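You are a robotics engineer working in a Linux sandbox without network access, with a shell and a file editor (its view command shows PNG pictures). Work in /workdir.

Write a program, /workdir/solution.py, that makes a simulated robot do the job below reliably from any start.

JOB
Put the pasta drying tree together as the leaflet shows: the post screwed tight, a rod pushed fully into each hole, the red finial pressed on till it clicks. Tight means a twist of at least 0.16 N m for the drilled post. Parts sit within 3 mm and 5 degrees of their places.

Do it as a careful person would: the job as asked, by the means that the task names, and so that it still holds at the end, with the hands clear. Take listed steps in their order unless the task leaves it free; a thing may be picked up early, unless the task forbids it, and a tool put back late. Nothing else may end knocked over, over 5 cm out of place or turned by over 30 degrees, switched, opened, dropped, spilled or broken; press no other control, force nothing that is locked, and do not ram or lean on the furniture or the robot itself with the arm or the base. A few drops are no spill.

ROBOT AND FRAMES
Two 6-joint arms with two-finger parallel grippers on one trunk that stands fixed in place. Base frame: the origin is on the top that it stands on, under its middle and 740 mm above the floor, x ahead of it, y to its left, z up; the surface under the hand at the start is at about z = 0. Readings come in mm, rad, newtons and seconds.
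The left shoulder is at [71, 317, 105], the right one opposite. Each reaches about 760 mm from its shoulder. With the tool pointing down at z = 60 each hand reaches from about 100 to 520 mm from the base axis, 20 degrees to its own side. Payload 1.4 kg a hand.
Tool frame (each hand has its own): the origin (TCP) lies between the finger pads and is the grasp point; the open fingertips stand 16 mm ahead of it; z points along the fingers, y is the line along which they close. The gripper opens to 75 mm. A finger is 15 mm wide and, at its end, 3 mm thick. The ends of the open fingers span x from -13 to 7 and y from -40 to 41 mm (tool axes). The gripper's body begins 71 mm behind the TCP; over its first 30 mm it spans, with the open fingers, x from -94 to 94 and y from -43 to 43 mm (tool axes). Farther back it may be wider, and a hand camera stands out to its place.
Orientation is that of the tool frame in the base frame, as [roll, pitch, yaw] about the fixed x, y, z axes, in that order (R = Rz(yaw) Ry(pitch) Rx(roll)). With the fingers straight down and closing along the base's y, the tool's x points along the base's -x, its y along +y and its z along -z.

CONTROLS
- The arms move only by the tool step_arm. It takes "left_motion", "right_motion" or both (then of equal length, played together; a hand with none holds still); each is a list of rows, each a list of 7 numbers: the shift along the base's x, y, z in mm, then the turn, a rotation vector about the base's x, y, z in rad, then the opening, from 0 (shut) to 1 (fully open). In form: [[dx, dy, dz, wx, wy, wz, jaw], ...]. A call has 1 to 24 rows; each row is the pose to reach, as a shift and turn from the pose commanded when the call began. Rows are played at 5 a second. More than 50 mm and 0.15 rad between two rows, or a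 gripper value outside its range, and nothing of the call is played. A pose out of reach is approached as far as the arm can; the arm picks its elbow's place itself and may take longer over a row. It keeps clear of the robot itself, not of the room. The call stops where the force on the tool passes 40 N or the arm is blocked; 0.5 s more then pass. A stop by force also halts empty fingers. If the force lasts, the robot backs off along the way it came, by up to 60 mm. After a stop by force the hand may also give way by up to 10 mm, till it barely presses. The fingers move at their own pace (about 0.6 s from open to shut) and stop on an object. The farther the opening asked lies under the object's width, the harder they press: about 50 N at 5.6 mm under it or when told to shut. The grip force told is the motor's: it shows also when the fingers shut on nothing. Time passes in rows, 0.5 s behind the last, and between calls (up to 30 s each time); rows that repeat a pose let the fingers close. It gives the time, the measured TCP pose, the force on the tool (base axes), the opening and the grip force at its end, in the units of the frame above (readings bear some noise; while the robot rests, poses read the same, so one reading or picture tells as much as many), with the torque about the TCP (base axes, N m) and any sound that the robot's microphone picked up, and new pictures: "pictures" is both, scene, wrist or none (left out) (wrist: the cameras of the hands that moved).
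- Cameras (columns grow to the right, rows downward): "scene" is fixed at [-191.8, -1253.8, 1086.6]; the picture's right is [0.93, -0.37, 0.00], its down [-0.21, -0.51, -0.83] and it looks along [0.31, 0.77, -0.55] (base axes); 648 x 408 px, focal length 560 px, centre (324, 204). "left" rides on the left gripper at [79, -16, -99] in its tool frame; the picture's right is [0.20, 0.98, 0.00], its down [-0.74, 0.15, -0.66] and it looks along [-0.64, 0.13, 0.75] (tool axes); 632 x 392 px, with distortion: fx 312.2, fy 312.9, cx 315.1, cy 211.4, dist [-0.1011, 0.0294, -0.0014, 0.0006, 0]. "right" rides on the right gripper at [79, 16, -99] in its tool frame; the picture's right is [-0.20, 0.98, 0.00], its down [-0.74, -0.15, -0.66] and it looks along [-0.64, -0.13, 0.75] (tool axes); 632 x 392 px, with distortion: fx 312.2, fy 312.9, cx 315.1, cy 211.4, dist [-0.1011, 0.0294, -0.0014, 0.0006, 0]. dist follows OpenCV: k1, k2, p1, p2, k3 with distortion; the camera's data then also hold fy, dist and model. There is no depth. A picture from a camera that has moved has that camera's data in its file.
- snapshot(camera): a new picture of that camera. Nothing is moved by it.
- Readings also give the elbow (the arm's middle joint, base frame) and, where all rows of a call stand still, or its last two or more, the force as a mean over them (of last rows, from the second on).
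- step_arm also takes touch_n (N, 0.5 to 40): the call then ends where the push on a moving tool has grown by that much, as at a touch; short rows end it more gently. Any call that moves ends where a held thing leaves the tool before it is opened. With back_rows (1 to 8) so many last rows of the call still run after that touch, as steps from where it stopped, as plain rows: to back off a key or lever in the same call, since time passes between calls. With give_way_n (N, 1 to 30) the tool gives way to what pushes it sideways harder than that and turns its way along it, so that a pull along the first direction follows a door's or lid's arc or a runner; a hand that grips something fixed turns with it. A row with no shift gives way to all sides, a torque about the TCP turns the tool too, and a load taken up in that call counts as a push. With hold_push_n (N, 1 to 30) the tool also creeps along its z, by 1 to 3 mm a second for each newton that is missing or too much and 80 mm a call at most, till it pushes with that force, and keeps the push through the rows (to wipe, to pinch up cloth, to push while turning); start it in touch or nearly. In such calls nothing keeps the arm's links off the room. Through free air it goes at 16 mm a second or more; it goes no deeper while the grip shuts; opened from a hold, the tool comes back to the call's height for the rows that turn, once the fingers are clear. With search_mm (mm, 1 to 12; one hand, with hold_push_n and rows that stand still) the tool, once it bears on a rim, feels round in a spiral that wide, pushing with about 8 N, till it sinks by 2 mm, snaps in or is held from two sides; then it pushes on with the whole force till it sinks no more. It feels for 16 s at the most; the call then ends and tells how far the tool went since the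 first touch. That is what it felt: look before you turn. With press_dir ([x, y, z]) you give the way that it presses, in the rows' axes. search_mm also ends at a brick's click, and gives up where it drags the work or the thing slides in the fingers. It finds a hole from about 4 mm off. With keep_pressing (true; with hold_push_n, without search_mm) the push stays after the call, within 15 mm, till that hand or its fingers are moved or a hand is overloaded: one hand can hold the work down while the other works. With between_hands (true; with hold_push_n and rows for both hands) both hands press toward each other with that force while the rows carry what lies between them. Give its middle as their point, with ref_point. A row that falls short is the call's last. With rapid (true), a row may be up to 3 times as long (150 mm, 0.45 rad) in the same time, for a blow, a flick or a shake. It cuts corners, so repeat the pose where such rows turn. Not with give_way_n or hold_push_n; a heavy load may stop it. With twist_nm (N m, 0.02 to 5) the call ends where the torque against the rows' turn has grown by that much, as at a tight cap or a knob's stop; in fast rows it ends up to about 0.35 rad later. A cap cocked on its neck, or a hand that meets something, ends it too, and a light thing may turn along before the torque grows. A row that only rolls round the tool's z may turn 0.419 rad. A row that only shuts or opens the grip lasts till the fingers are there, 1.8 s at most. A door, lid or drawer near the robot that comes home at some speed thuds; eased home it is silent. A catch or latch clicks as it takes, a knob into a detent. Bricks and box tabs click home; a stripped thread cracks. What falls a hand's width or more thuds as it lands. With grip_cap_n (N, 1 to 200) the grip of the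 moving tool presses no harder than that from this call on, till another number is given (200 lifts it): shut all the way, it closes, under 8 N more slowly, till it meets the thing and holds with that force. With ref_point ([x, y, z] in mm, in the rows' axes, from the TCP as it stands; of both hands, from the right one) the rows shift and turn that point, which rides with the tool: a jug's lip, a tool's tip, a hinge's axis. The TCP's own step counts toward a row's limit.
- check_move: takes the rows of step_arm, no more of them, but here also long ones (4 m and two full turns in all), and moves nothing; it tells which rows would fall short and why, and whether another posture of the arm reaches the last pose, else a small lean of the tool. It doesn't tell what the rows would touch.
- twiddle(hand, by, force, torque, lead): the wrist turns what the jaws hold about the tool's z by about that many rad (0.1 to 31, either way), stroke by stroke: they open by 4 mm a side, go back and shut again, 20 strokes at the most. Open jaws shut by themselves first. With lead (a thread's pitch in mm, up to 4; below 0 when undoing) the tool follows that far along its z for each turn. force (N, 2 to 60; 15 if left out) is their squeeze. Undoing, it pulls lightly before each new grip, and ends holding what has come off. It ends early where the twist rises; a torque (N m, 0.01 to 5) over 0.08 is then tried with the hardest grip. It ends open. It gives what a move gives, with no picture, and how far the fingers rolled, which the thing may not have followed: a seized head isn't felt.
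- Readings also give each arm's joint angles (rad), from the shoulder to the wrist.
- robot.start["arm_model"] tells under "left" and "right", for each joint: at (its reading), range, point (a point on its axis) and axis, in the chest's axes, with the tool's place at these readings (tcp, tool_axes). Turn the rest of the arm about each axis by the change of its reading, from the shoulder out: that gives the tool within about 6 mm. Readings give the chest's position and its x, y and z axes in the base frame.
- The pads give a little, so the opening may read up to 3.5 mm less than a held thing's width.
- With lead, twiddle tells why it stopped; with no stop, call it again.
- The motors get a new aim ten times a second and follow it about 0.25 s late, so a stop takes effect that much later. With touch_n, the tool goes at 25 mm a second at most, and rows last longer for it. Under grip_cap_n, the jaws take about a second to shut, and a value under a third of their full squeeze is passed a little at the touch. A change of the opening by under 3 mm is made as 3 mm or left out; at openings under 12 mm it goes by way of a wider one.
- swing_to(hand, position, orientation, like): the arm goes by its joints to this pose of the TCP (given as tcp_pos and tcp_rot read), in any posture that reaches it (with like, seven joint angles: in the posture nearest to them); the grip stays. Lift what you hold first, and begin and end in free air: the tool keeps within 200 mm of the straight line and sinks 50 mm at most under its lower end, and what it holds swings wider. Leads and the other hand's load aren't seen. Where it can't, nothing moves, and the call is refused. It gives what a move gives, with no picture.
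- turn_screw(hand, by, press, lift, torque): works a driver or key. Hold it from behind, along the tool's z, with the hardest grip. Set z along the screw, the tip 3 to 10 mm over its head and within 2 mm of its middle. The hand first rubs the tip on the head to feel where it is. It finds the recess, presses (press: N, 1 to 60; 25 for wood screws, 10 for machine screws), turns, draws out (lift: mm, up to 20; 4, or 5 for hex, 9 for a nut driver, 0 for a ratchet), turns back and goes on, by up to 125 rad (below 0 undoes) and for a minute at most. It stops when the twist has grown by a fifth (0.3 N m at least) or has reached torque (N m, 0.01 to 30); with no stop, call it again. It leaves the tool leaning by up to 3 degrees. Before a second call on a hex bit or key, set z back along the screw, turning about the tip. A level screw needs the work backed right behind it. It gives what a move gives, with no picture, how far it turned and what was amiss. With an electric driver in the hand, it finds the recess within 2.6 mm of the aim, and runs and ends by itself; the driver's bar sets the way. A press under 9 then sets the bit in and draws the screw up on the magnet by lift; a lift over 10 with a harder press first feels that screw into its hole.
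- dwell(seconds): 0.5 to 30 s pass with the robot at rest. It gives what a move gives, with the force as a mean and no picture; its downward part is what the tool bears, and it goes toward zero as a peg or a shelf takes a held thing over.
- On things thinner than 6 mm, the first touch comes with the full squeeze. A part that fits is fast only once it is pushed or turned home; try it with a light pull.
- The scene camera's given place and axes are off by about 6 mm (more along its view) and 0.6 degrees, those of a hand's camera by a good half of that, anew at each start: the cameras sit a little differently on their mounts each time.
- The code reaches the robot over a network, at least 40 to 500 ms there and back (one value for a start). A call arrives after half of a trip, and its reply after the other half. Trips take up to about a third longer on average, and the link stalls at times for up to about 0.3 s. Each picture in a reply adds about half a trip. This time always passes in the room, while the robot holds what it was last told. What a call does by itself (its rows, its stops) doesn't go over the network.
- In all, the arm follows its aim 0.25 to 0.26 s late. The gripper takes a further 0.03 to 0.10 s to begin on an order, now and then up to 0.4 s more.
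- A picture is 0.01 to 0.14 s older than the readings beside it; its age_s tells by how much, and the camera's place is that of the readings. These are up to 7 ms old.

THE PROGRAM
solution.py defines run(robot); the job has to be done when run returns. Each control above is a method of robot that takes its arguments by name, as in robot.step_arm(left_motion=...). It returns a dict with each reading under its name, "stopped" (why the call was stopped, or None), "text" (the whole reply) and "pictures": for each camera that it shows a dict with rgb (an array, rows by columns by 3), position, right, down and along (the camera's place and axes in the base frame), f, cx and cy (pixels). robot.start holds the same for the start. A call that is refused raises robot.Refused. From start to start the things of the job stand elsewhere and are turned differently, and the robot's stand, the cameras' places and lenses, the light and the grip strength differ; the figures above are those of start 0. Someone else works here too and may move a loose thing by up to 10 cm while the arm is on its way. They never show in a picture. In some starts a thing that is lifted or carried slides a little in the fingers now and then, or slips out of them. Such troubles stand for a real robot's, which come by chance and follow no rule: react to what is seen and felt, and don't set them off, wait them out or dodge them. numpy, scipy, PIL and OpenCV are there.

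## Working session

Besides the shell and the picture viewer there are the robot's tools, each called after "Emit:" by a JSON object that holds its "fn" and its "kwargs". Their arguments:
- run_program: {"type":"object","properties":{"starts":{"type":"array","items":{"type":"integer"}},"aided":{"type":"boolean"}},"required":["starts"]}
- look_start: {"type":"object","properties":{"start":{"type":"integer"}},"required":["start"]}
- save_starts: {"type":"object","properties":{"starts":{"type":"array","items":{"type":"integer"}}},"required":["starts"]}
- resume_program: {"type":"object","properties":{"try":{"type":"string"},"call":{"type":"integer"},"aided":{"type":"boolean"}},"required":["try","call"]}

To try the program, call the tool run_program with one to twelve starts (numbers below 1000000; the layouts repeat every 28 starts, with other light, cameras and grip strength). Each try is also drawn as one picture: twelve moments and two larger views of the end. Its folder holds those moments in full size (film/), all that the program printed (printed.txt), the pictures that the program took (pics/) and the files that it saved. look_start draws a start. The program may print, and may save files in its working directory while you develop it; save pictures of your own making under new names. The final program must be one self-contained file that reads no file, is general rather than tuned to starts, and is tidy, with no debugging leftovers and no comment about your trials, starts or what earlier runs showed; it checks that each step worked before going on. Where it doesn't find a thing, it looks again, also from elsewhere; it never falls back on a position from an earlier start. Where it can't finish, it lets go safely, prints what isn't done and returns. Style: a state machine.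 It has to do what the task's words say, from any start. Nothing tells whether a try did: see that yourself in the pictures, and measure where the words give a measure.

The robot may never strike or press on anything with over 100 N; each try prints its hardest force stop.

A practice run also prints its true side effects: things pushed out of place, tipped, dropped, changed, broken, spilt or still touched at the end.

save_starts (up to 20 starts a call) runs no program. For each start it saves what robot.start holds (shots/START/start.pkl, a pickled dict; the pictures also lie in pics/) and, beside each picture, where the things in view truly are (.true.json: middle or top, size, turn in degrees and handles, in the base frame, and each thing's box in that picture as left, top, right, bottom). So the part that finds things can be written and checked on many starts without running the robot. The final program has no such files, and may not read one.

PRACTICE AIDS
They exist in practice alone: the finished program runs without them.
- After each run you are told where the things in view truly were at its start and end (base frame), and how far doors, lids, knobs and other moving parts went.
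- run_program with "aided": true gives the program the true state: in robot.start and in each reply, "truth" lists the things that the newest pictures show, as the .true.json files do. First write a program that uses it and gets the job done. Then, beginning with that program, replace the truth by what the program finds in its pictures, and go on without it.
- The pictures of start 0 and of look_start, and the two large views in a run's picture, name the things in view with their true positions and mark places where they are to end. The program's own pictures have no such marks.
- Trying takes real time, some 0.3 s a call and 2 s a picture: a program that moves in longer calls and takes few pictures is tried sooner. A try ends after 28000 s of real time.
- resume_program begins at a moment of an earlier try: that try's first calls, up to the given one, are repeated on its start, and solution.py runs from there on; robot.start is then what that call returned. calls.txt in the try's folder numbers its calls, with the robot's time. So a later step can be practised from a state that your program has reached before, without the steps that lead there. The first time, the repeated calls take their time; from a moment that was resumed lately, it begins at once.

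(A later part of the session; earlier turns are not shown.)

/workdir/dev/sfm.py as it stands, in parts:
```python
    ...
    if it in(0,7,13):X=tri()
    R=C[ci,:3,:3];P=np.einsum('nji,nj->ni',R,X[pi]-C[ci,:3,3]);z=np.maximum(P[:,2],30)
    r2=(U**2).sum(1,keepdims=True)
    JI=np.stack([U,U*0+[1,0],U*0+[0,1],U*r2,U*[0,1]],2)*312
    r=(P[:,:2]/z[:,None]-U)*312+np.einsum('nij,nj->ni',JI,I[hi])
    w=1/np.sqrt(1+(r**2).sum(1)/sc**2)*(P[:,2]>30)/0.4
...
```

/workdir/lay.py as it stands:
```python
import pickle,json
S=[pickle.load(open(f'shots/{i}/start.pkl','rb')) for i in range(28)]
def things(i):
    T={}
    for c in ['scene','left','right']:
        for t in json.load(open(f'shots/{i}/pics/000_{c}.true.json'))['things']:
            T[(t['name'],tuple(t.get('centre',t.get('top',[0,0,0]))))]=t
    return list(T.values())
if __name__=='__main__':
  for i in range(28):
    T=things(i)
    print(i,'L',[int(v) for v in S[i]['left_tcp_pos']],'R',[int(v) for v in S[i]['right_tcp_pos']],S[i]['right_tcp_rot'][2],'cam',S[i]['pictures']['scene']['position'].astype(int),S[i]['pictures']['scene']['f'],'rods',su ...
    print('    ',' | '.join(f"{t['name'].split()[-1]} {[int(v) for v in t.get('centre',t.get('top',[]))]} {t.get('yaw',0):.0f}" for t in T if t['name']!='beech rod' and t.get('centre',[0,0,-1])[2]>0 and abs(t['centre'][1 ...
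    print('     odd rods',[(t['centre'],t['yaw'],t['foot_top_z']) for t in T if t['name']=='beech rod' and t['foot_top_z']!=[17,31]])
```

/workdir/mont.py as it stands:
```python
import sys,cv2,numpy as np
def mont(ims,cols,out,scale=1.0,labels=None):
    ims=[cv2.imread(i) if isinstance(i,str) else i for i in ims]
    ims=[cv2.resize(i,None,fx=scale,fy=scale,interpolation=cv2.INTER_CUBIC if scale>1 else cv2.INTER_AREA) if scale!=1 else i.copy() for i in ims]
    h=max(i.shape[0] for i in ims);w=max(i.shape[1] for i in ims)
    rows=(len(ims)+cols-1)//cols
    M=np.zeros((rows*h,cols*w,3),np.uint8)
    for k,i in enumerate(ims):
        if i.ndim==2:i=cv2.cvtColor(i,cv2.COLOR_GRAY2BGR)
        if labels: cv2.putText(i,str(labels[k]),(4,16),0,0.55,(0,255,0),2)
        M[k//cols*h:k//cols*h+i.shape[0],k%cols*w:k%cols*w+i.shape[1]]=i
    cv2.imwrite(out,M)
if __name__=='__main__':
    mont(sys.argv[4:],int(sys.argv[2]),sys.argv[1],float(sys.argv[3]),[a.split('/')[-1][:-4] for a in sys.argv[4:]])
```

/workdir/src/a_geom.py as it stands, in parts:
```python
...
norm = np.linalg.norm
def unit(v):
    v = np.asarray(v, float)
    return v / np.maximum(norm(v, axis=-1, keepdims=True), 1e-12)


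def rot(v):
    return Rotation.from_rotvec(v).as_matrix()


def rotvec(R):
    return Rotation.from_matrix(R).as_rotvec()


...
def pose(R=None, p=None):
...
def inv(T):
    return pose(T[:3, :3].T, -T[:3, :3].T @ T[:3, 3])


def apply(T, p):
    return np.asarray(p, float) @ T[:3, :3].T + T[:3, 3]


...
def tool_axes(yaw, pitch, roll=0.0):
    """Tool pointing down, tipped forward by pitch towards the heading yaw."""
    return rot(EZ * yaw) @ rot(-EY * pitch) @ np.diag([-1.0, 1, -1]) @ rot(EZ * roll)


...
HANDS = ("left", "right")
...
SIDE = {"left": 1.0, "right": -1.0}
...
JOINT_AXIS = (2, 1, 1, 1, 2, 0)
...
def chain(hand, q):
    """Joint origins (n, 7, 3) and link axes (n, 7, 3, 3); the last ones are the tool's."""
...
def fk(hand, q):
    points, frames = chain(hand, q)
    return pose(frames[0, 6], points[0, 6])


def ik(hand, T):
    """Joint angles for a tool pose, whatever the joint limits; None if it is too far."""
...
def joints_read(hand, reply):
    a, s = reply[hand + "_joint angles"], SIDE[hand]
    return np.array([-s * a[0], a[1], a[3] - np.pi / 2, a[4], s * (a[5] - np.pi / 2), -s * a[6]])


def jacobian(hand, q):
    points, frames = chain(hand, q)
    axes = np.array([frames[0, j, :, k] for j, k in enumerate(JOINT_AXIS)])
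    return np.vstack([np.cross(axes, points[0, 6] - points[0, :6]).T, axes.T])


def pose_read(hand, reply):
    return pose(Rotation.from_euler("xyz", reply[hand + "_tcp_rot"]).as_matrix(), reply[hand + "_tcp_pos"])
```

View /workdir/v/a.png

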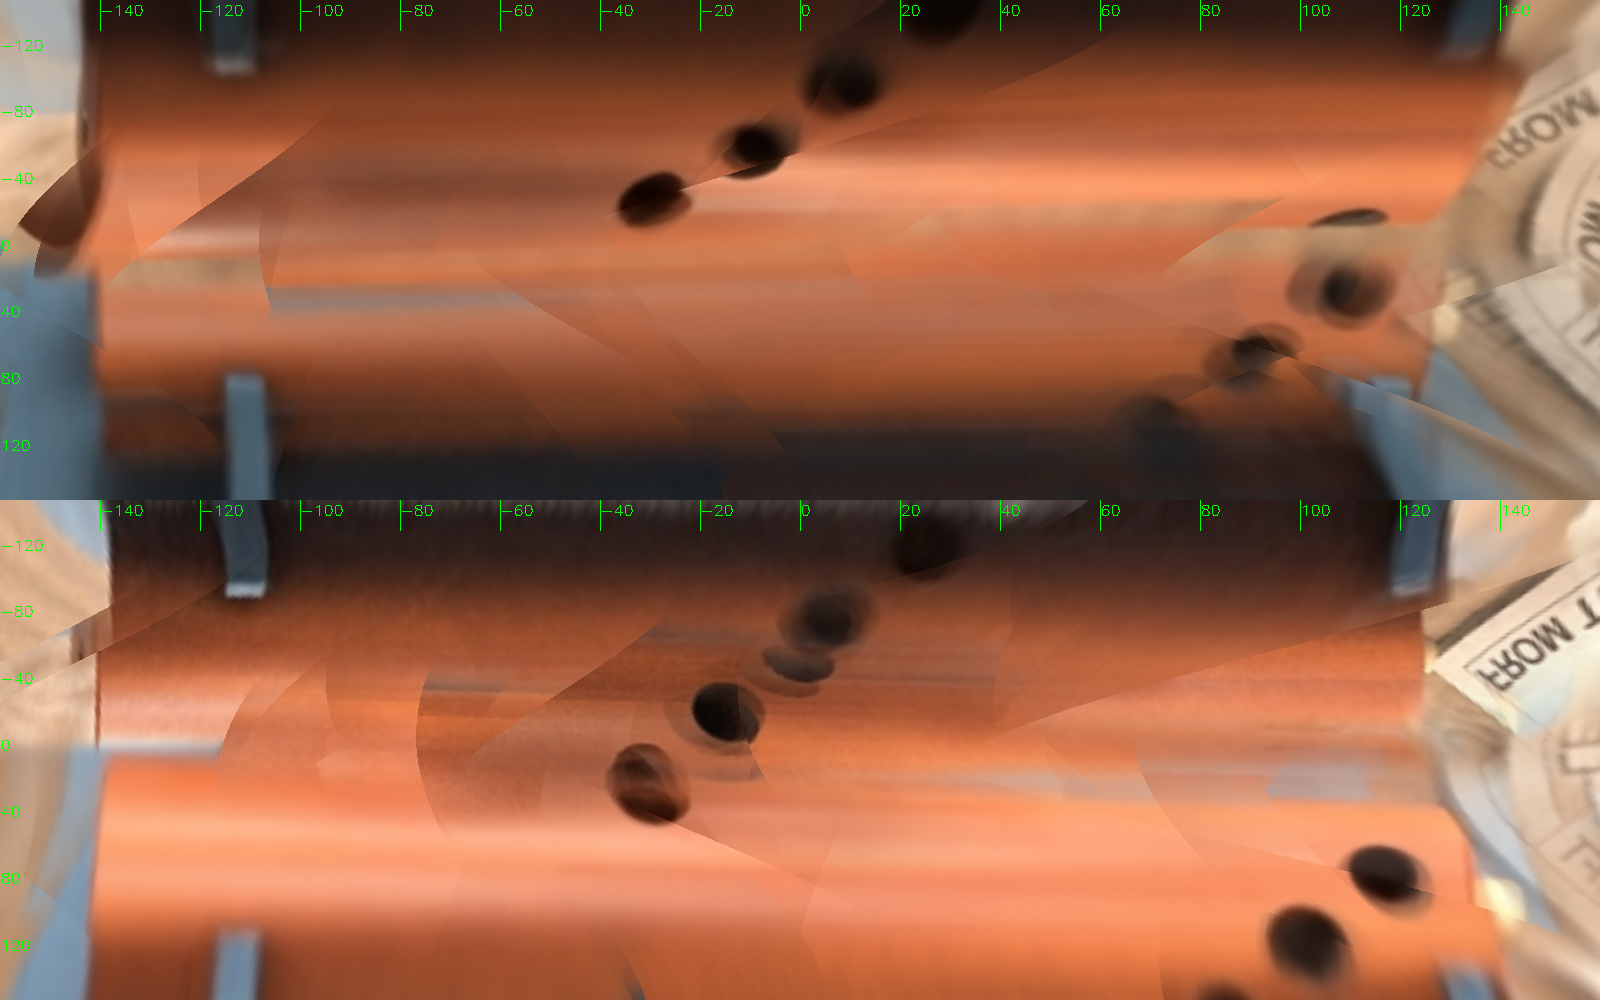

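```bash
cd /workdir; cat > src/b_model.py <<'E'


# ------------------------------------------------- where an arm truly stands

OPEN = 75.0
MOUNT = {"left": pose(rot([-0.5998, -0.4877, 1.3038]), [78.8, -16.4, -98.4]),
         "right": pose(rot([-0.5153, -0.6322, 1.6899]), [79.1, 16.1, -99.5])}
STIFFNESS = np.array([80.0, 80, 80, 10, 10, 10])
STICTION = np.array([4.5, 7.5, 9, 7.5, 7.5, 7.5]) / 1000
FLEX = np.array([0.7, 0.7, 0.8, 5.7, 9.8, 9.8]) / 1000
BACKLASH = np.array([3.0, 0, 0, 0.9, 1.8, 0.8]) / 1000
FINGERTIP = np.array([5.0, 39.2, 16.0])


def joint_torques(hand, q, force, point):
    """Joint torques in N m of a force that acts at a point given in tool axes."""
    arm = fk(hand, q)[:3, :3] @ np.asarray(point, float)
    return jacobian(hand, q).T @ np.r_[force, np.cross(arm, force)] / 1000


def own_weight(hand, q):
    P, F = (a[0] for a in chain(hand, q))
    masses = [((P[1] + P[2]) / 2, 1.2), ((P[2] + P[3]) / 2, 0.85), (0.3 * P[3] + 0.7 * P[4], 0.46),
              (P[4] + 35 * F[4][:, 0], 0.35), (P[4] + 80 * F[5][:, 0], 0.5)]
    places, weights = np.array([p for p, _ in masses]), np.array([m for _, m in masses]) * 9.81e-3
    torque = np.zeros(6)
    for j in range(1, 6):
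        x, y, _ = weights[j - 1:] @ (places[j - 1:] - P[j])
        torque[j] = F[j][:, JOINT_AXIS[j]] @ [-y, x, 0]
    return torque


class ArmModel:
    """Maps the motors' readings to the true joint angles and the true camera pose."""

    def __init__(self, hand):
        self.hand = hand
        self.offset = np.zeros(6)
        self.mount = MOUNT[hand].copy()

    def error(self, q, way, load=0.0):
        """True less read angles; way is each joint's last direction, load the outer torque on it."""
        torque = own_weight(self.hand, q) + load
        leaning = np.tanh(torque / [0.5, 0.3, 0.3, 0.05, 0.05, 0.05])
        return self.offset + FLEX * torque + BACKLASH * (leaning - way * (1 - abs(leaning))) - 0.0004 * way


# ------------------------------------------------------------------ pictures

FINGER_HULL = np.array([[6, 0, 17], [6, 3, 17], [-8, 0, 17], [-8, 3, 17], [-66, 0, -62], [-60, 22, -62],
                        [-18, 0, -72], [-20, 25, -72], [-16, 25, -50], [-14, 0, -52]], float)
RAIL_HULL = np.array([[x, y, z] for x in (-75, -17) for y in (-66, 66) for z in (-64, -110)], float)


def finger_hulls(width):
    return [(FINGER_HULL + [0, width / 2, 0]) * [1, s, 1] for s in (-1, 1)] + [RAIL_HULL]


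class View:
    """A picture together with the pose of its camera."""

    def __init__(self, picture, camera):
        self.rgb = np.ascontiguousarray(picture["rgb"])
        self.colour = self.rgb.astype(np.float32)
        self.dist = np.array(picture.get("dist", np.zeros(5)), float)
        scale = 1.003 if "dist" in picture else 1.0
        self.f = np.array([picture["f"], picture.get("fy", picture["f"])]) * scale
        self.centre = np.array([picture["cx"], picture["cy"]]) - 0.5
        self.clear = np.ones(self.rgb.shape[:2], np.uint8)
        self.place(camera)

    def place(self, camera):
        self.camera, self.eye = camera, camera[:3, 3]

    def project(self, points):
        """Pixels of points; those out of the field of view land far outside the picture."""
        p = (np.asarray(points, float) - self.eye) @ self.camera[:3, :3]
        z = np.maximum(p[..., 2], 1.0)
        x, y = p[..., 0] / z, p[..., 1] / z
        r2 = np.minimum(x * x + y * y, 2.5)
        k1, k2, p1, p2 = self.dist[:4]
        radial, near = 1 + k1 * r2 + k2 * r2 * r2, r2 < 2.5
        u = x * radial + near * (2 * p1 * x * y + p2 * (r2 + 2 * x * x))
        v = y * radial + near * (p1 * (r2 + 2 * y * y) + 2 * p2 * x * y)
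        return np.clip(np.stack([u, v], -1) * self.f + self.centre, -8000, 8000)

    def flat(self, uv):
        K = np.array([[self.f[0], 0, self.centre[0]], [0, self.f[1], self.centre[1]], [0, 0, 1]])
        uv = np.asarray(uv, float)
        return cv2.undistortPoints(uv.reshape(-1, 1, 2), K, self.dist).reshape(uv.shape)

    def rays(self, uv):
        xy = self.flat(uv)
        return unit(np.concatenate([xy, np.ones_like(xy[..., :1])], -1) @ self.camera[:3, :3].T)

    def on_plane(self, uv, z):
        d = self.rays(uv)
        return self.eye + d * (z - self.eye[2]) / np.minimum(d[..., 2:], -1e-3)

    def sample(self, uv, image=None):
        image = self.colour if image is None else image
        flat = np.asarray(uv, np.float32).reshape(-1, 2)
        grid = np.zeros((-(-len(flat) // 1000) * 1000 + 1000, 2), np.float32)
        grid[:len(flat)] = flat
        out = cv2.remap(image, grid.reshape(-1, 1000, 2), None, cv2.INTER_LINEAR)
        return out.reshape(len(grid), -1)[:len(flat)].reshape(uv.shape[:-1] + image.shape[2:])

    def sees(self, uv):
        h, w = self.clear.shape
        u, v = np.round(uv[..., 0]).astype(int), np.round(uv[..., 1]).astype(int)
        inside = (u > 0) & (u < w - 1) & (v > 0) & (v < h - 1)
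        return inside & (self.clear[v * inside, u * inside] > 0)

    def hide(self, points, margin=3):
        """Leaves out the part of the picture that a convex body covers."""
        hull = cv2.convexHull(self.project(points).astype(np.int32))
        cv2.fillConvexPoly(self.clear, hull, 0)
        cv2.polylines(self.clear, [hull], True, 0, 2 * margin)


def picture_pose(picture):
    axes = np.column_stack([picture[k] for k in ("right", "down", "along")])
    return pose(Rotation.from_matrix(axes).as_matrix(), picture["position"])


def motor_angles(hand, reply):
    """The motors' angles, averaged over the two readings that tell them."""
    q, other = joints_read(hand, reply), ik(hand, pose_read(hand, reply))
    return q if other is None or abs(other - q).max() > 0.01 else (q + other) / 2


# ---------------------------------------------------------- self-calibration

def feature_tracks(views):
    """Spots of the room seen in several views: arrays of view index, spot index and flat pixel."""
    sift = cv2.SIFT_create(900, contrastThreshold=0.015)
    spots, marks = [], []
    for view in views:
        keys, mark = sift.detectAndCompute(cv2.cvtColor(view.rgb, cv2.COLOR_RGB2GRAY), view.clear)
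        if mark is None:
            keys, mark = [cv2.KeyPoint(0, 0, 1)], np.ones((1, 128), np.float32)
        spots.append(view.flat(np.array([k.pt for k in keys]) - 0.25))
        marks.append(np.sqrt(mark / mark.sum(1, keepdims=True)))
    groups = {}
    for a, A in enumerate(views):
        for b, B in enumerate(views[:a]):
            if A.camera[:3, 2] @ B.camera[:3, 2] < 0.3:
                continue
            alike = marks[a] @ marks[b].T
            i, j = np.arange(len(alike)), alike.argmax(1)
            best, mutual = alike[i, j], alike.argmax(0)[j] == i
            alike[i, j] = 0
            ra = unit(np.c_[spots[a][i], np.ones(len(i))] @ A.camera[:3, :3].T)
            rb = unit(np.c_[spots[b][j], np.ones(len(i))] @ B.camera[:3, :3].T)
            keep = mutual & (1 - best < 0.6 * (1 - alike.max(1))) & (abs(np.cross(ra, rb) @ unit(A.eye - B.eye)) < 0.2)
            i, j = i[keep], j[keep]
            if len(i) < 13:
                continue
            inliers = cv2.findEssentialMat(spots[a][i], spots[b][j], np.eye(3), cv2.RANSAC, 0.99, 0.004, 200)[1]
            if inliers is None or inliers.sum() < 12:
                continue
            for x, y in zip(i[inliers[:, 0] > 0], j[inliers[:, 0] > 0]):
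                merged = groups.get((a, x), frozenset([(a, x)])) | groups.get((b, y), frozenset([(b, y)]))
                groups.update(dict.fromkeys(merged, merged))
    tracks = sorted(sorted(t) for t in set(groups.values()) if len(t) == len({a for a, _ in t}))
    return (np.array([a for t in tracks for a, _ in t], int), np.array([k for k, t in enumerate(tracks) for _ in t], int),
            np.array([spots[a][i] for t in tracks for a, i in t]).reshape(-1, 2))


def fingertip_pixels(views, mount):
    """The two open fingertips, which stay sharp and dark in the mean of many pictures."""
    mean = cv2.resize(np.mean([v.colour.mean(2) for v in views], 0), None, fx=4, fy=4, interpolation=cv2.INTER_CUBIC)
    view, tips = views[0], []
    tool = view.camera @ inv(mount)
    for side in (-1, 1):
        tip, root = view.project(apply(tool, np.array([FINGERTIP, FINGERTIP + [-14, 2, -18]]) * [1, side, 1])) * 4 + 1.5
        way = unit(tip - root)
        corner = (tip - 160).astype(int)
        patch = mean[corner[1]:corner[1] + 320, corner[0]:corner[0] + 320]
        parts, count = ndimage.label(patch < (np.percentile(patch, 2) + np.percentile(patch, 60)) / 2)
        if not count:
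            return None
        v, u = np.nonzero(parts == 1 + np.bincount(parts.ravel())[1:].argmax())
        dark = np.c_[u, v] + corner
        ahead = dark @ way
        end = dark[ahead > ahead.max() - 10]
        tips.append((end.mean(0) + way * (ahead.max() - (end @ way).mean()) - 1.5) / 4)
    return np.array(tips)


def skew(v):
    z = np.zeros(len(v))
    return np.stack([z, -v[:, 2], v[:, 1], v[:, 2], z, -v[:, 0], -v[:, 1], v[:, 0], z], 1).reshape(-1, 3, 3)


def rough_points(cameras, seen, spot, flat):
    rays = unit(np.einsum("nij,nj->ni", cameras[seen, :3, :3], np.c_[flat, np.ones(len(flat))]))
    eyes, first = cameras[seen, :3, 3], np.unique(spot, return_index=True)[1]
    options = eyes[first] + np.geomspace(120, 5000, 60)[:, None, None] * rays[first]
    miss = [np.bincount(spot, norm(unit(p[spot] - eyes) - rays, axis=1)) for p in options]
    return options[np.argmin(miss, 0), np.arange(len(first))]


def calibrate(models, shots):
    """Bundle adjustment of joint offsets and camera mounts over shots of (hand, angles, way, view).

    Returns the number of well-fitting sightings for each hand."""
    views, n = [s[3] for s in shots], len(shots)
    seen, spot, flat = feature_tracks(views)
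    owner = np.array([HANDS.index(s[0]) for s in shots])
    if len(seen) < 100:
        return np.zeros(2)
    tips = {}
    for hand in HANDS:
        own = [s[3] for s in shots if s[0] == hand]
        pixels = fingertip_pixels(own, models[hand].mount)
        if pixels is not None:
            tips[hand] = own[0].flat(pixels)
    spread = np.r_[np.tile([0.03, 0.015, 0.015, 0.05, 0.03, 0.05, 3, 3, 6, 0.0035, 0.0035, 0.003], 2),
                   np.tile([0.45, 0.45, 0.45, 0.0012, 0.0012, 0.0015], n)]
    x, f, rows = np.zeros(len(spread)), 312.0, np.arange(len(seen))
    for step, tolerance in enumerate([30] * 3 + [10] * 3 + [4] * 3 + [2] * 4 + [0.7] * 8):
        cameras, spreading = np.zeros((n, 4, 4)), np.c_[np.zeros((6 * n, 24)), np.eye(6 * n)]
        for k, hand in enumerate(HANDS):
            models[hand].offset = x[12 * k:12 * k + 6].copy()
            models[hand].mount = MOUNT[hand] @ pose(rot(x[12 * k + 9:12 * k + 12]), x[12 * k + 6:12 * k + 9])
        for i, (hand, q, way, _) in enumerate(shots):
            q = q + models[hand].error(q, way)
            tool, J, own = fk(hand, q), jacobian(hand, q), x[24 + 6 * i:30 + 6 * i]
            C = tool @ models[hand].mount
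            J[:3] += np.cross(J[3:].T, C[:3, 3] - tool[:3, 3]).T
            spreading[6 * i:6 * i + 6, 12 * owner[i]:12 * owner[i] + 12] = np.c_[J, np.kron(np.eye(2), C[:3, :3])]
            cameras[i] = pose(rot(own[3:]) @ C[:3, :3], C[:3, 3] + own[:3])
        if step in (0, 3, 6, 9):
            points = rough_points(cameras, seen, spot, flat)
        R, sight = cameras[seen, :3, :3], points[spot] - cameras[seen, :3, 3]
        p = np.einsum("nji,nj->ni", R, sight)
        z = np.maximum(p[:, 2:], 30)
        miss = (p[:, :2] / z - flat) * f
        weight = (p[:, 2] > 30) / np.sqrt(1 + (miss ** 2).sum(1) / tolerance ** 2) / max(0.5, tolerance / 3)
        D = np.concatenate([np.eye(2) / z[:, None], (-p[:, :2] / z ** 2)[..., None]], 2) * f * weight[:, None, None]
        Jp = D @ R.transpose(0, 2, 1)
        Jc = np.concatenate([-Jp, Jp @ skew(sight)], 2)
        r = (miss * weight[:, None])[..., None]
        Hp = np.eye(3) * (30 / norm(points - [200, 0, 250], axis=1) ** 2)[:, None, None]
        Hc, W = np.zeros((n, 6, n, 6)), np.zeros((len(points), n, 6, 3))
        gp, gc = np.zeros((len(points), 3, 1)), np.zeros((n, 6, 1))
        np.add.at(Hp, spot, Jp.transpose(0, 2, 1) @ Jp)
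        np.add.at(gp, spot, Jp.transpose(0, 2, 1) @ r)
        np.add.at(gc, seen, Jc.transpose(0, 2, 1) @ r)
        np.add.at(Hc.transpose(0, 2, 1, 3), (seen, seen), Jc.transpose(0, 2, 1) @ Jc)
        W[spot[rows], seen[rows]] = Jc.transpose(0, 2, 1) @ Jp
        W, Hp = W.reshape(len(points), 6 * n, 3), np.linalg.inv(Hp)
        Y = W @ Hp
        H = Hc.reshape(6 * n, 6 * n) - np.tensordot(Y, W, ([0, 2], [0, 2]))
        g = gc.ravel() - (Y @ gp).sum(0)[:, 0]
        H, g = spreading.T @ H @ spreading + np.diag(spread ** -2.0), spreading.T @ g + x / spread ** 2
        for hand, seen_at in tips.items():
            part = slice(12 * HANDS.index(hand) + 6, 12 * HANDS.index(hand) + 12)
            for side, target in zip((-1, 1), seen_at):
                t = apply(inv(models[hand].mount), FINGERTIP * [1, side, 1])
                off = (t[:2] / t[2] - target) * f
                J = f / t[2] * np.c_[np.eye(2), -t[:2] / t[2]] @ np.c_[-np.eye(3), skew(t[None])[0]]
                trust = 1 / 0.5 ** 2 / (1 + off @ off / (3 * tolerance) ** 2)
                H[part, part] += trust * J.T @ J
                g[part] += trust * J.T @ off
        dx = -np.linalg.solve(H, g)
        x += dx
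        points = points - (Hp @ (gp + W.transpose(0, 2, 1) @ (spreading @ dx)[:, None]))[..., 0]
    for view, C in zip(views, cameras):
        view.place(C)
    return np.bincount(owner[seen[norm(miss, axis=1) < 1]], minlength=2)
E
cat > dev/an6.py <<'E'
import sys;sys.path.insert(0,'.')
exec(open('src/a_geom.py').read()+open('src/b_model.py').read())
import pickle,time
from lay import things
from mont import mont
np.set_printoptions(precision=1,suppress=True,linewidth=170)
def load(s,sel):
    L=pickle.load(open(f'runs/006_start{s}/log.pkl','rb'))[1:]
    M={h:ArmModel(h) for h in HANDS};shots=[]
    for h in HANDS:
        for r in [r for r in L if r['h']==h and h in r['pictures']][:40][sel]:
            q=motor_angles(h,r);way=np.clip((ik(h,r['cmd'])-q)/STICTION,-1,1)
            T=fk(h,q+M[h].error(q,way));v=View(r['pictures'][h],T@M[h].mount)
            for hull in finger_hulls(75):v.hide(apply(T,hull),15)
            shots.append((h,q,way,v))
    return M,shots
if __name__=='__main__':
  ims=[]
  for s in [1,3,9,25]:
    ref=None
    for sel in [slice(0,40),slice(0,13),slice(13,26),slice(26,39)]:
        M,shots=load(s,sel);t=time.time();n=calibrate(M,shots)
        out=[]
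        for h in HANDS:
            q=ik(h,pose(tool_axes(-SIDE[h]*.8,1.0),[330,100*SIDE[h],200]));out+=[fk(h,q+M[h].offset)[:3,3]]
        out=np.ravel(out)
        if ref is None:
            ref=out
            for h in HANDS:
                own=[x[3] for x in shots if x[0]==h];px=fingertip_pixels(own,M[h].mount)
                d=own[0].rays(px)@own[0].camera[:3,:3]@M[h].mount[:3,:3].T;e=M[h].mount[:3,3]
                print('  ',h,M[h].offset*1000,(inv(MOUNT[h])@M[h].mount)[:3,3],rotvec((inv(MOUNT[h])@M[h].mount)[:3,:3])*1000,'tips',(e+d*(16-e[2])/d[:,2:])[:,:2].ravel())
                if s in(1,3):
                    v=own[3];v.clear[:]=1
                    for hull in finger_hulls(75):v.hide(apply(v.camera@inv(M[h].mount),hull),1)
                    im=v.rgb[...,::-1].copy();im[cv2.Canny(v.clear*255,50,50)>0]=(0,255,0);ims.append(im[::-1,::-1])
            # finial and brass disc by triangulation
            for name,z,rad in(('red finial',None,18),('pasta tree foot',24,16)):
                c=np.array([t['centre'] for t in things(s) if t['name']==name][0]);c[2]=z or c[2];A=np.zeros((3,3));b=np.zeros(3);k=0
                for _,_,_,v in shots:
                    u=v.project(c);R=rad*330/max(1,(c-v.eye)@v.camera[:3,2])
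                    if not v.sees(u+1.5*R*np.array([[0,0],[1,0],[-1,0],[0,1],[0,-1]])).all():continue
                    yy,xx=np.mgrid[:392,:632];C=v.colour+1
                    m=(np.hypot(xx-u[0],yy-u[1])<1.6*R)&((C[...,1]/C[...,0]<.5) if z is None else (C[...,1]/C[...,0]>.72))
                    if m.sum()<30 or (z and unit(v.eye-c)[2]<.6):continue
                    mm=cv2.moments(cv2.convexHull(np.c_[xx[m],yy[m]].astype(np.int32)));d=v.rays([mm['m10']/mm['m00'],mm['m01']/mm['m00']]);P=np.eye(3)-np.outer(d,d);A+=P;b+=P@v.eye;k+=1
                print('  ',name,k,np.linalg.lstsq(A,b)[0]-c)
        print(s,sel,n,round(time.time()-t,1),out-ref)
  mont(ims,2,'v/a.png')
E
OMP_NUM_THREADS=2 timeout 550 python3 dev/an6.py
```

```text
   left [-31.6   2.4 -11.1 -38.   10.7 -65.3] [-2.6 -2.  -5. ] [ 0.5  2.8 -3.8] tips [  4.9 -39.    4.5  39.7]
   right [-12.   -3.3   2.4  18.2 -41.5 -19.8] [-0.8  4.  -1.3] [-0.1 -5.2  1.1] tips [  5.4 -39.3   5.6  38.9]
   red finial 21 [ 12.7 -14.6  -4.8]
   pasta tree foot 5 [  6.3 -10.3  -0.1]
1 slice(0, 40, None) [8414 7676] 28.1 [0. 0. 0. 0. 0. 0.]
1 slice(0, 13, None) [3469 2675] 3.7 [0.  0.8 0.5 0.3 0.4 0.3]
1 slice(13, 26, None) [3438 2960] 4.0 [-0.5 -0.6 -1.  -0.3 -0.5 -1.1]
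1 slice(26, 39, None) [3088 2768] 3.8 [ 0.1 -0.1  1.2 -0.3  0.4  0.9]
   left [-27.5   1.5 -13.   35.4  16.4 -17.6] [  0.8   2.7 -10.3] [ 0.  -4.6 -3.2] tips [  4.8 -39.3   5.   39.5]
   right [-24.   -2.1   4.4  75.1  14.4 -48.5] [ 0.5 -1.4 -0.8] [-3.1 -2.5 -0. ] tips [  5.7 -39.1   5.7  39. ]
   red finial 22 [ -3.2 -10.9   1.4]
   pasta tree foot 5 [-8.8 -6.3  2.2]
3 slice(0, 40, None) [7179 7567] 27.4 [0. 0. 0. 0. 0. 0.]
3 slice(0, 13, None) [2621 2600] 3.5 [-0.5  0.5 -0.3  0.1  0.6 -0.6]
3 slice(13, 26, None) [2623 2971] 4.2 [-0.4 -0.7  0.1 -0.4 -0.6 -0.8]
3 slice(26, 39, None) [2521 2766] 3.8 [0.2 0.2 1.5 0.1 0.2 1.3]
   left [21.6  0.1 11.6  9.5  3.3 80. ] [ 1.3  4.1 -4.4] [-5.8 -0.8  1.8] tips [  5.7 -39.3   5.4  38.9]
   right [ 32.4   2.   -0.5 -47.3 -14.   -2.1] [ 2.5 -1.7 -8.8] [2.2 2.3 2.8] tips [  5.1 -39.3   5.2  39.2]
   red finial 19 [-10.4   8.4  -7.2]
   pasta tree foot 6 [-4.   5.5 -4.4]
9 slice(0, 40, None) [7263 7618] 26.8 [0. 0. 0. 0. 0. 0.]
9 slice(0, 13, None) [2373 2495] 3.7 [ 0.1 -0.3 -0.7 -0.2  0.3 -0.4]
9 slice(13, 26, None) [2522 2833] 3.9 [-0.4  0.5  0.4 -0.4  0.2  1.3]
9 slice(26, 39, None) [2264 2379] 3.6 [-0.4  0.2 -1.1 -0.1  0.1 -0.1]
   left [26.3  8.5  2.  43.5  3.4 65.2] [-2.5 -1.2 -1.5] [ 0.1 -2.1 -2.1] tips [  5.8 -39.2   5.2  39.1]
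   right [ 33.2   6.   -7.5 -18.8 -19.9  25.1] [ 1.2 -0.2 -6.6] [3.8 1.4 0.2] tips [  5.4 -39.2   5.5  39.3]
   red finial 25 [-12.8  11.8  -6.1]
   pasta tree foot 8 [-9.2  9.2 -2.9]
25 slice(0, 40, None) [8354 8050] 27.3 [0. 0. 0. 0. 0. 0.]
25 slice(0, 13, None) [3320 2889] 3.7 [ 0.3  0.1 -0.7 -0.   0.3 -0.2]
25 slice(13, 26, None) [3215 3158] 4.2 [-0.5  0.6  0.7 -0.8  0.2  1.2]
25 slice(26, 39, None) [3034 2906] 4.2 [-0.6 -0.3 -0.9 -0.3  0.2 -0.8]
```

View /workdir/v/a.png

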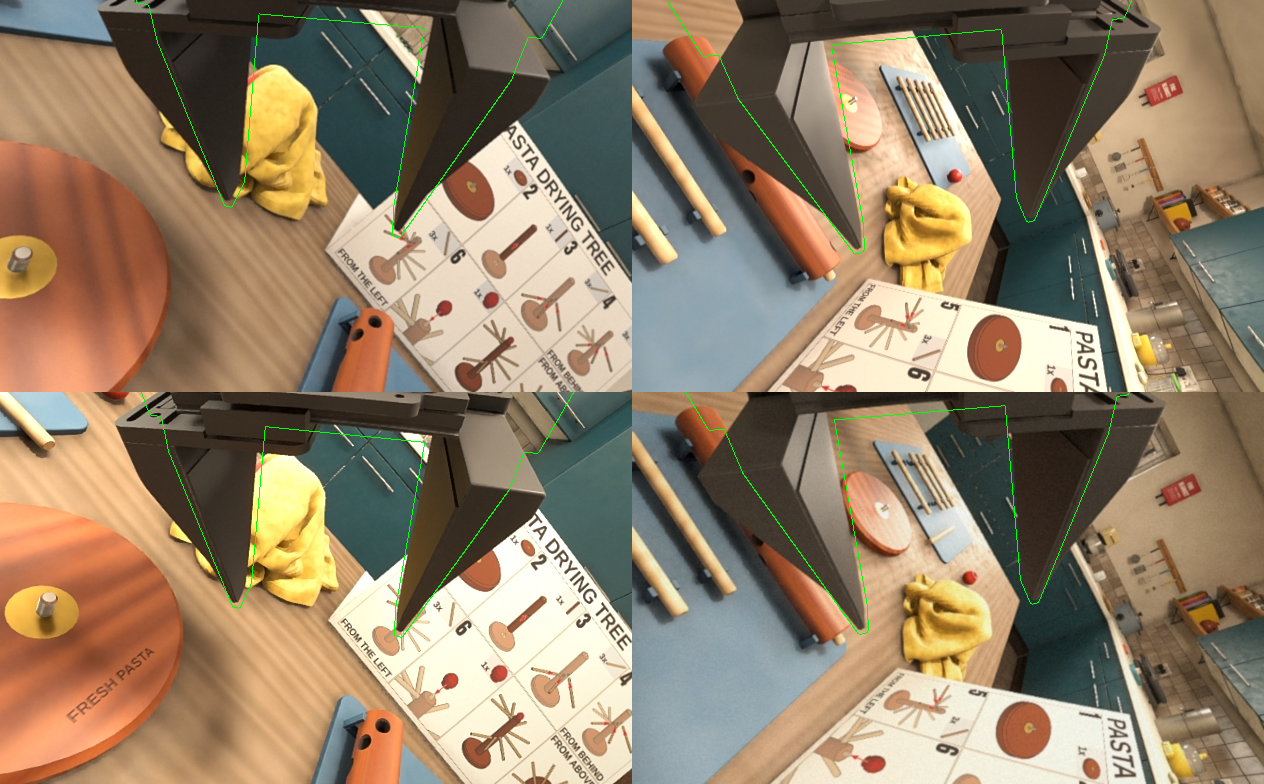

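```bash
cd /workdir; sed -i 's/^    for view, C in zip(views, cameras):/    globals()["DBG"] = (points, Hp, seen, spot, miss)\n&/' src/b_model.py
cat > dev/an7.py <<'E'
exec(open('dev/an6.py').read().split("if __name__")[0])
ims=[]
for s in [1,9]:
    M,shots=load(s,slice(0,16));calibrate(M,shots);P,Hp,seen,spot,miss=DBG
    bad=np.bincount(spot,norm(miss,axis=1)>1);cnt=np.bincount(spot)
    ok=(np.sqrt(Hp[:,2,2])<1.5)&(bad==0)&(abs(P[:,2])<25)
    print(ok.sum(),(ok&(cnt>2)).sum())
    xs,ys=np.meshgrid(np.arange(800,0,-1.),np.arange(800,-500,-1.),indexing='ij');G=np.stack([xs,ys,0*xs+8],-1)
    st=[]
    for _,_,_,v in shots:
        uv=v.project(G[::2,::2]);c=v.sample(uv);c[~v.sees(uv)]=np.nan;st.append(c)
    im=cv2.resize(np.nan_to_num(np.nanmedian(st,0))[...,::-1].astype(np.uint8),None,fx=2,fy=2)
    for p in P[ok][::2]:cv2.putText(im,'%.0f'%p[2],(int(800-p[1]),int(800-p[0])),0,.38,(0,255,0) if p[2]<5 else (255,255,255))
    ims.append(im[50:700])
mont(ims,1,'v/a.png')
E
timeout 500 python3 dev/an7.py 2>&1 | grep -v -i warn
```

```text
  im=cv2.resize(np.nan_to_num(np.nanmedian(st,0))[...,::-1].astype(np.uint8),None,fx=2,fy=2)
105 58
108 48
```

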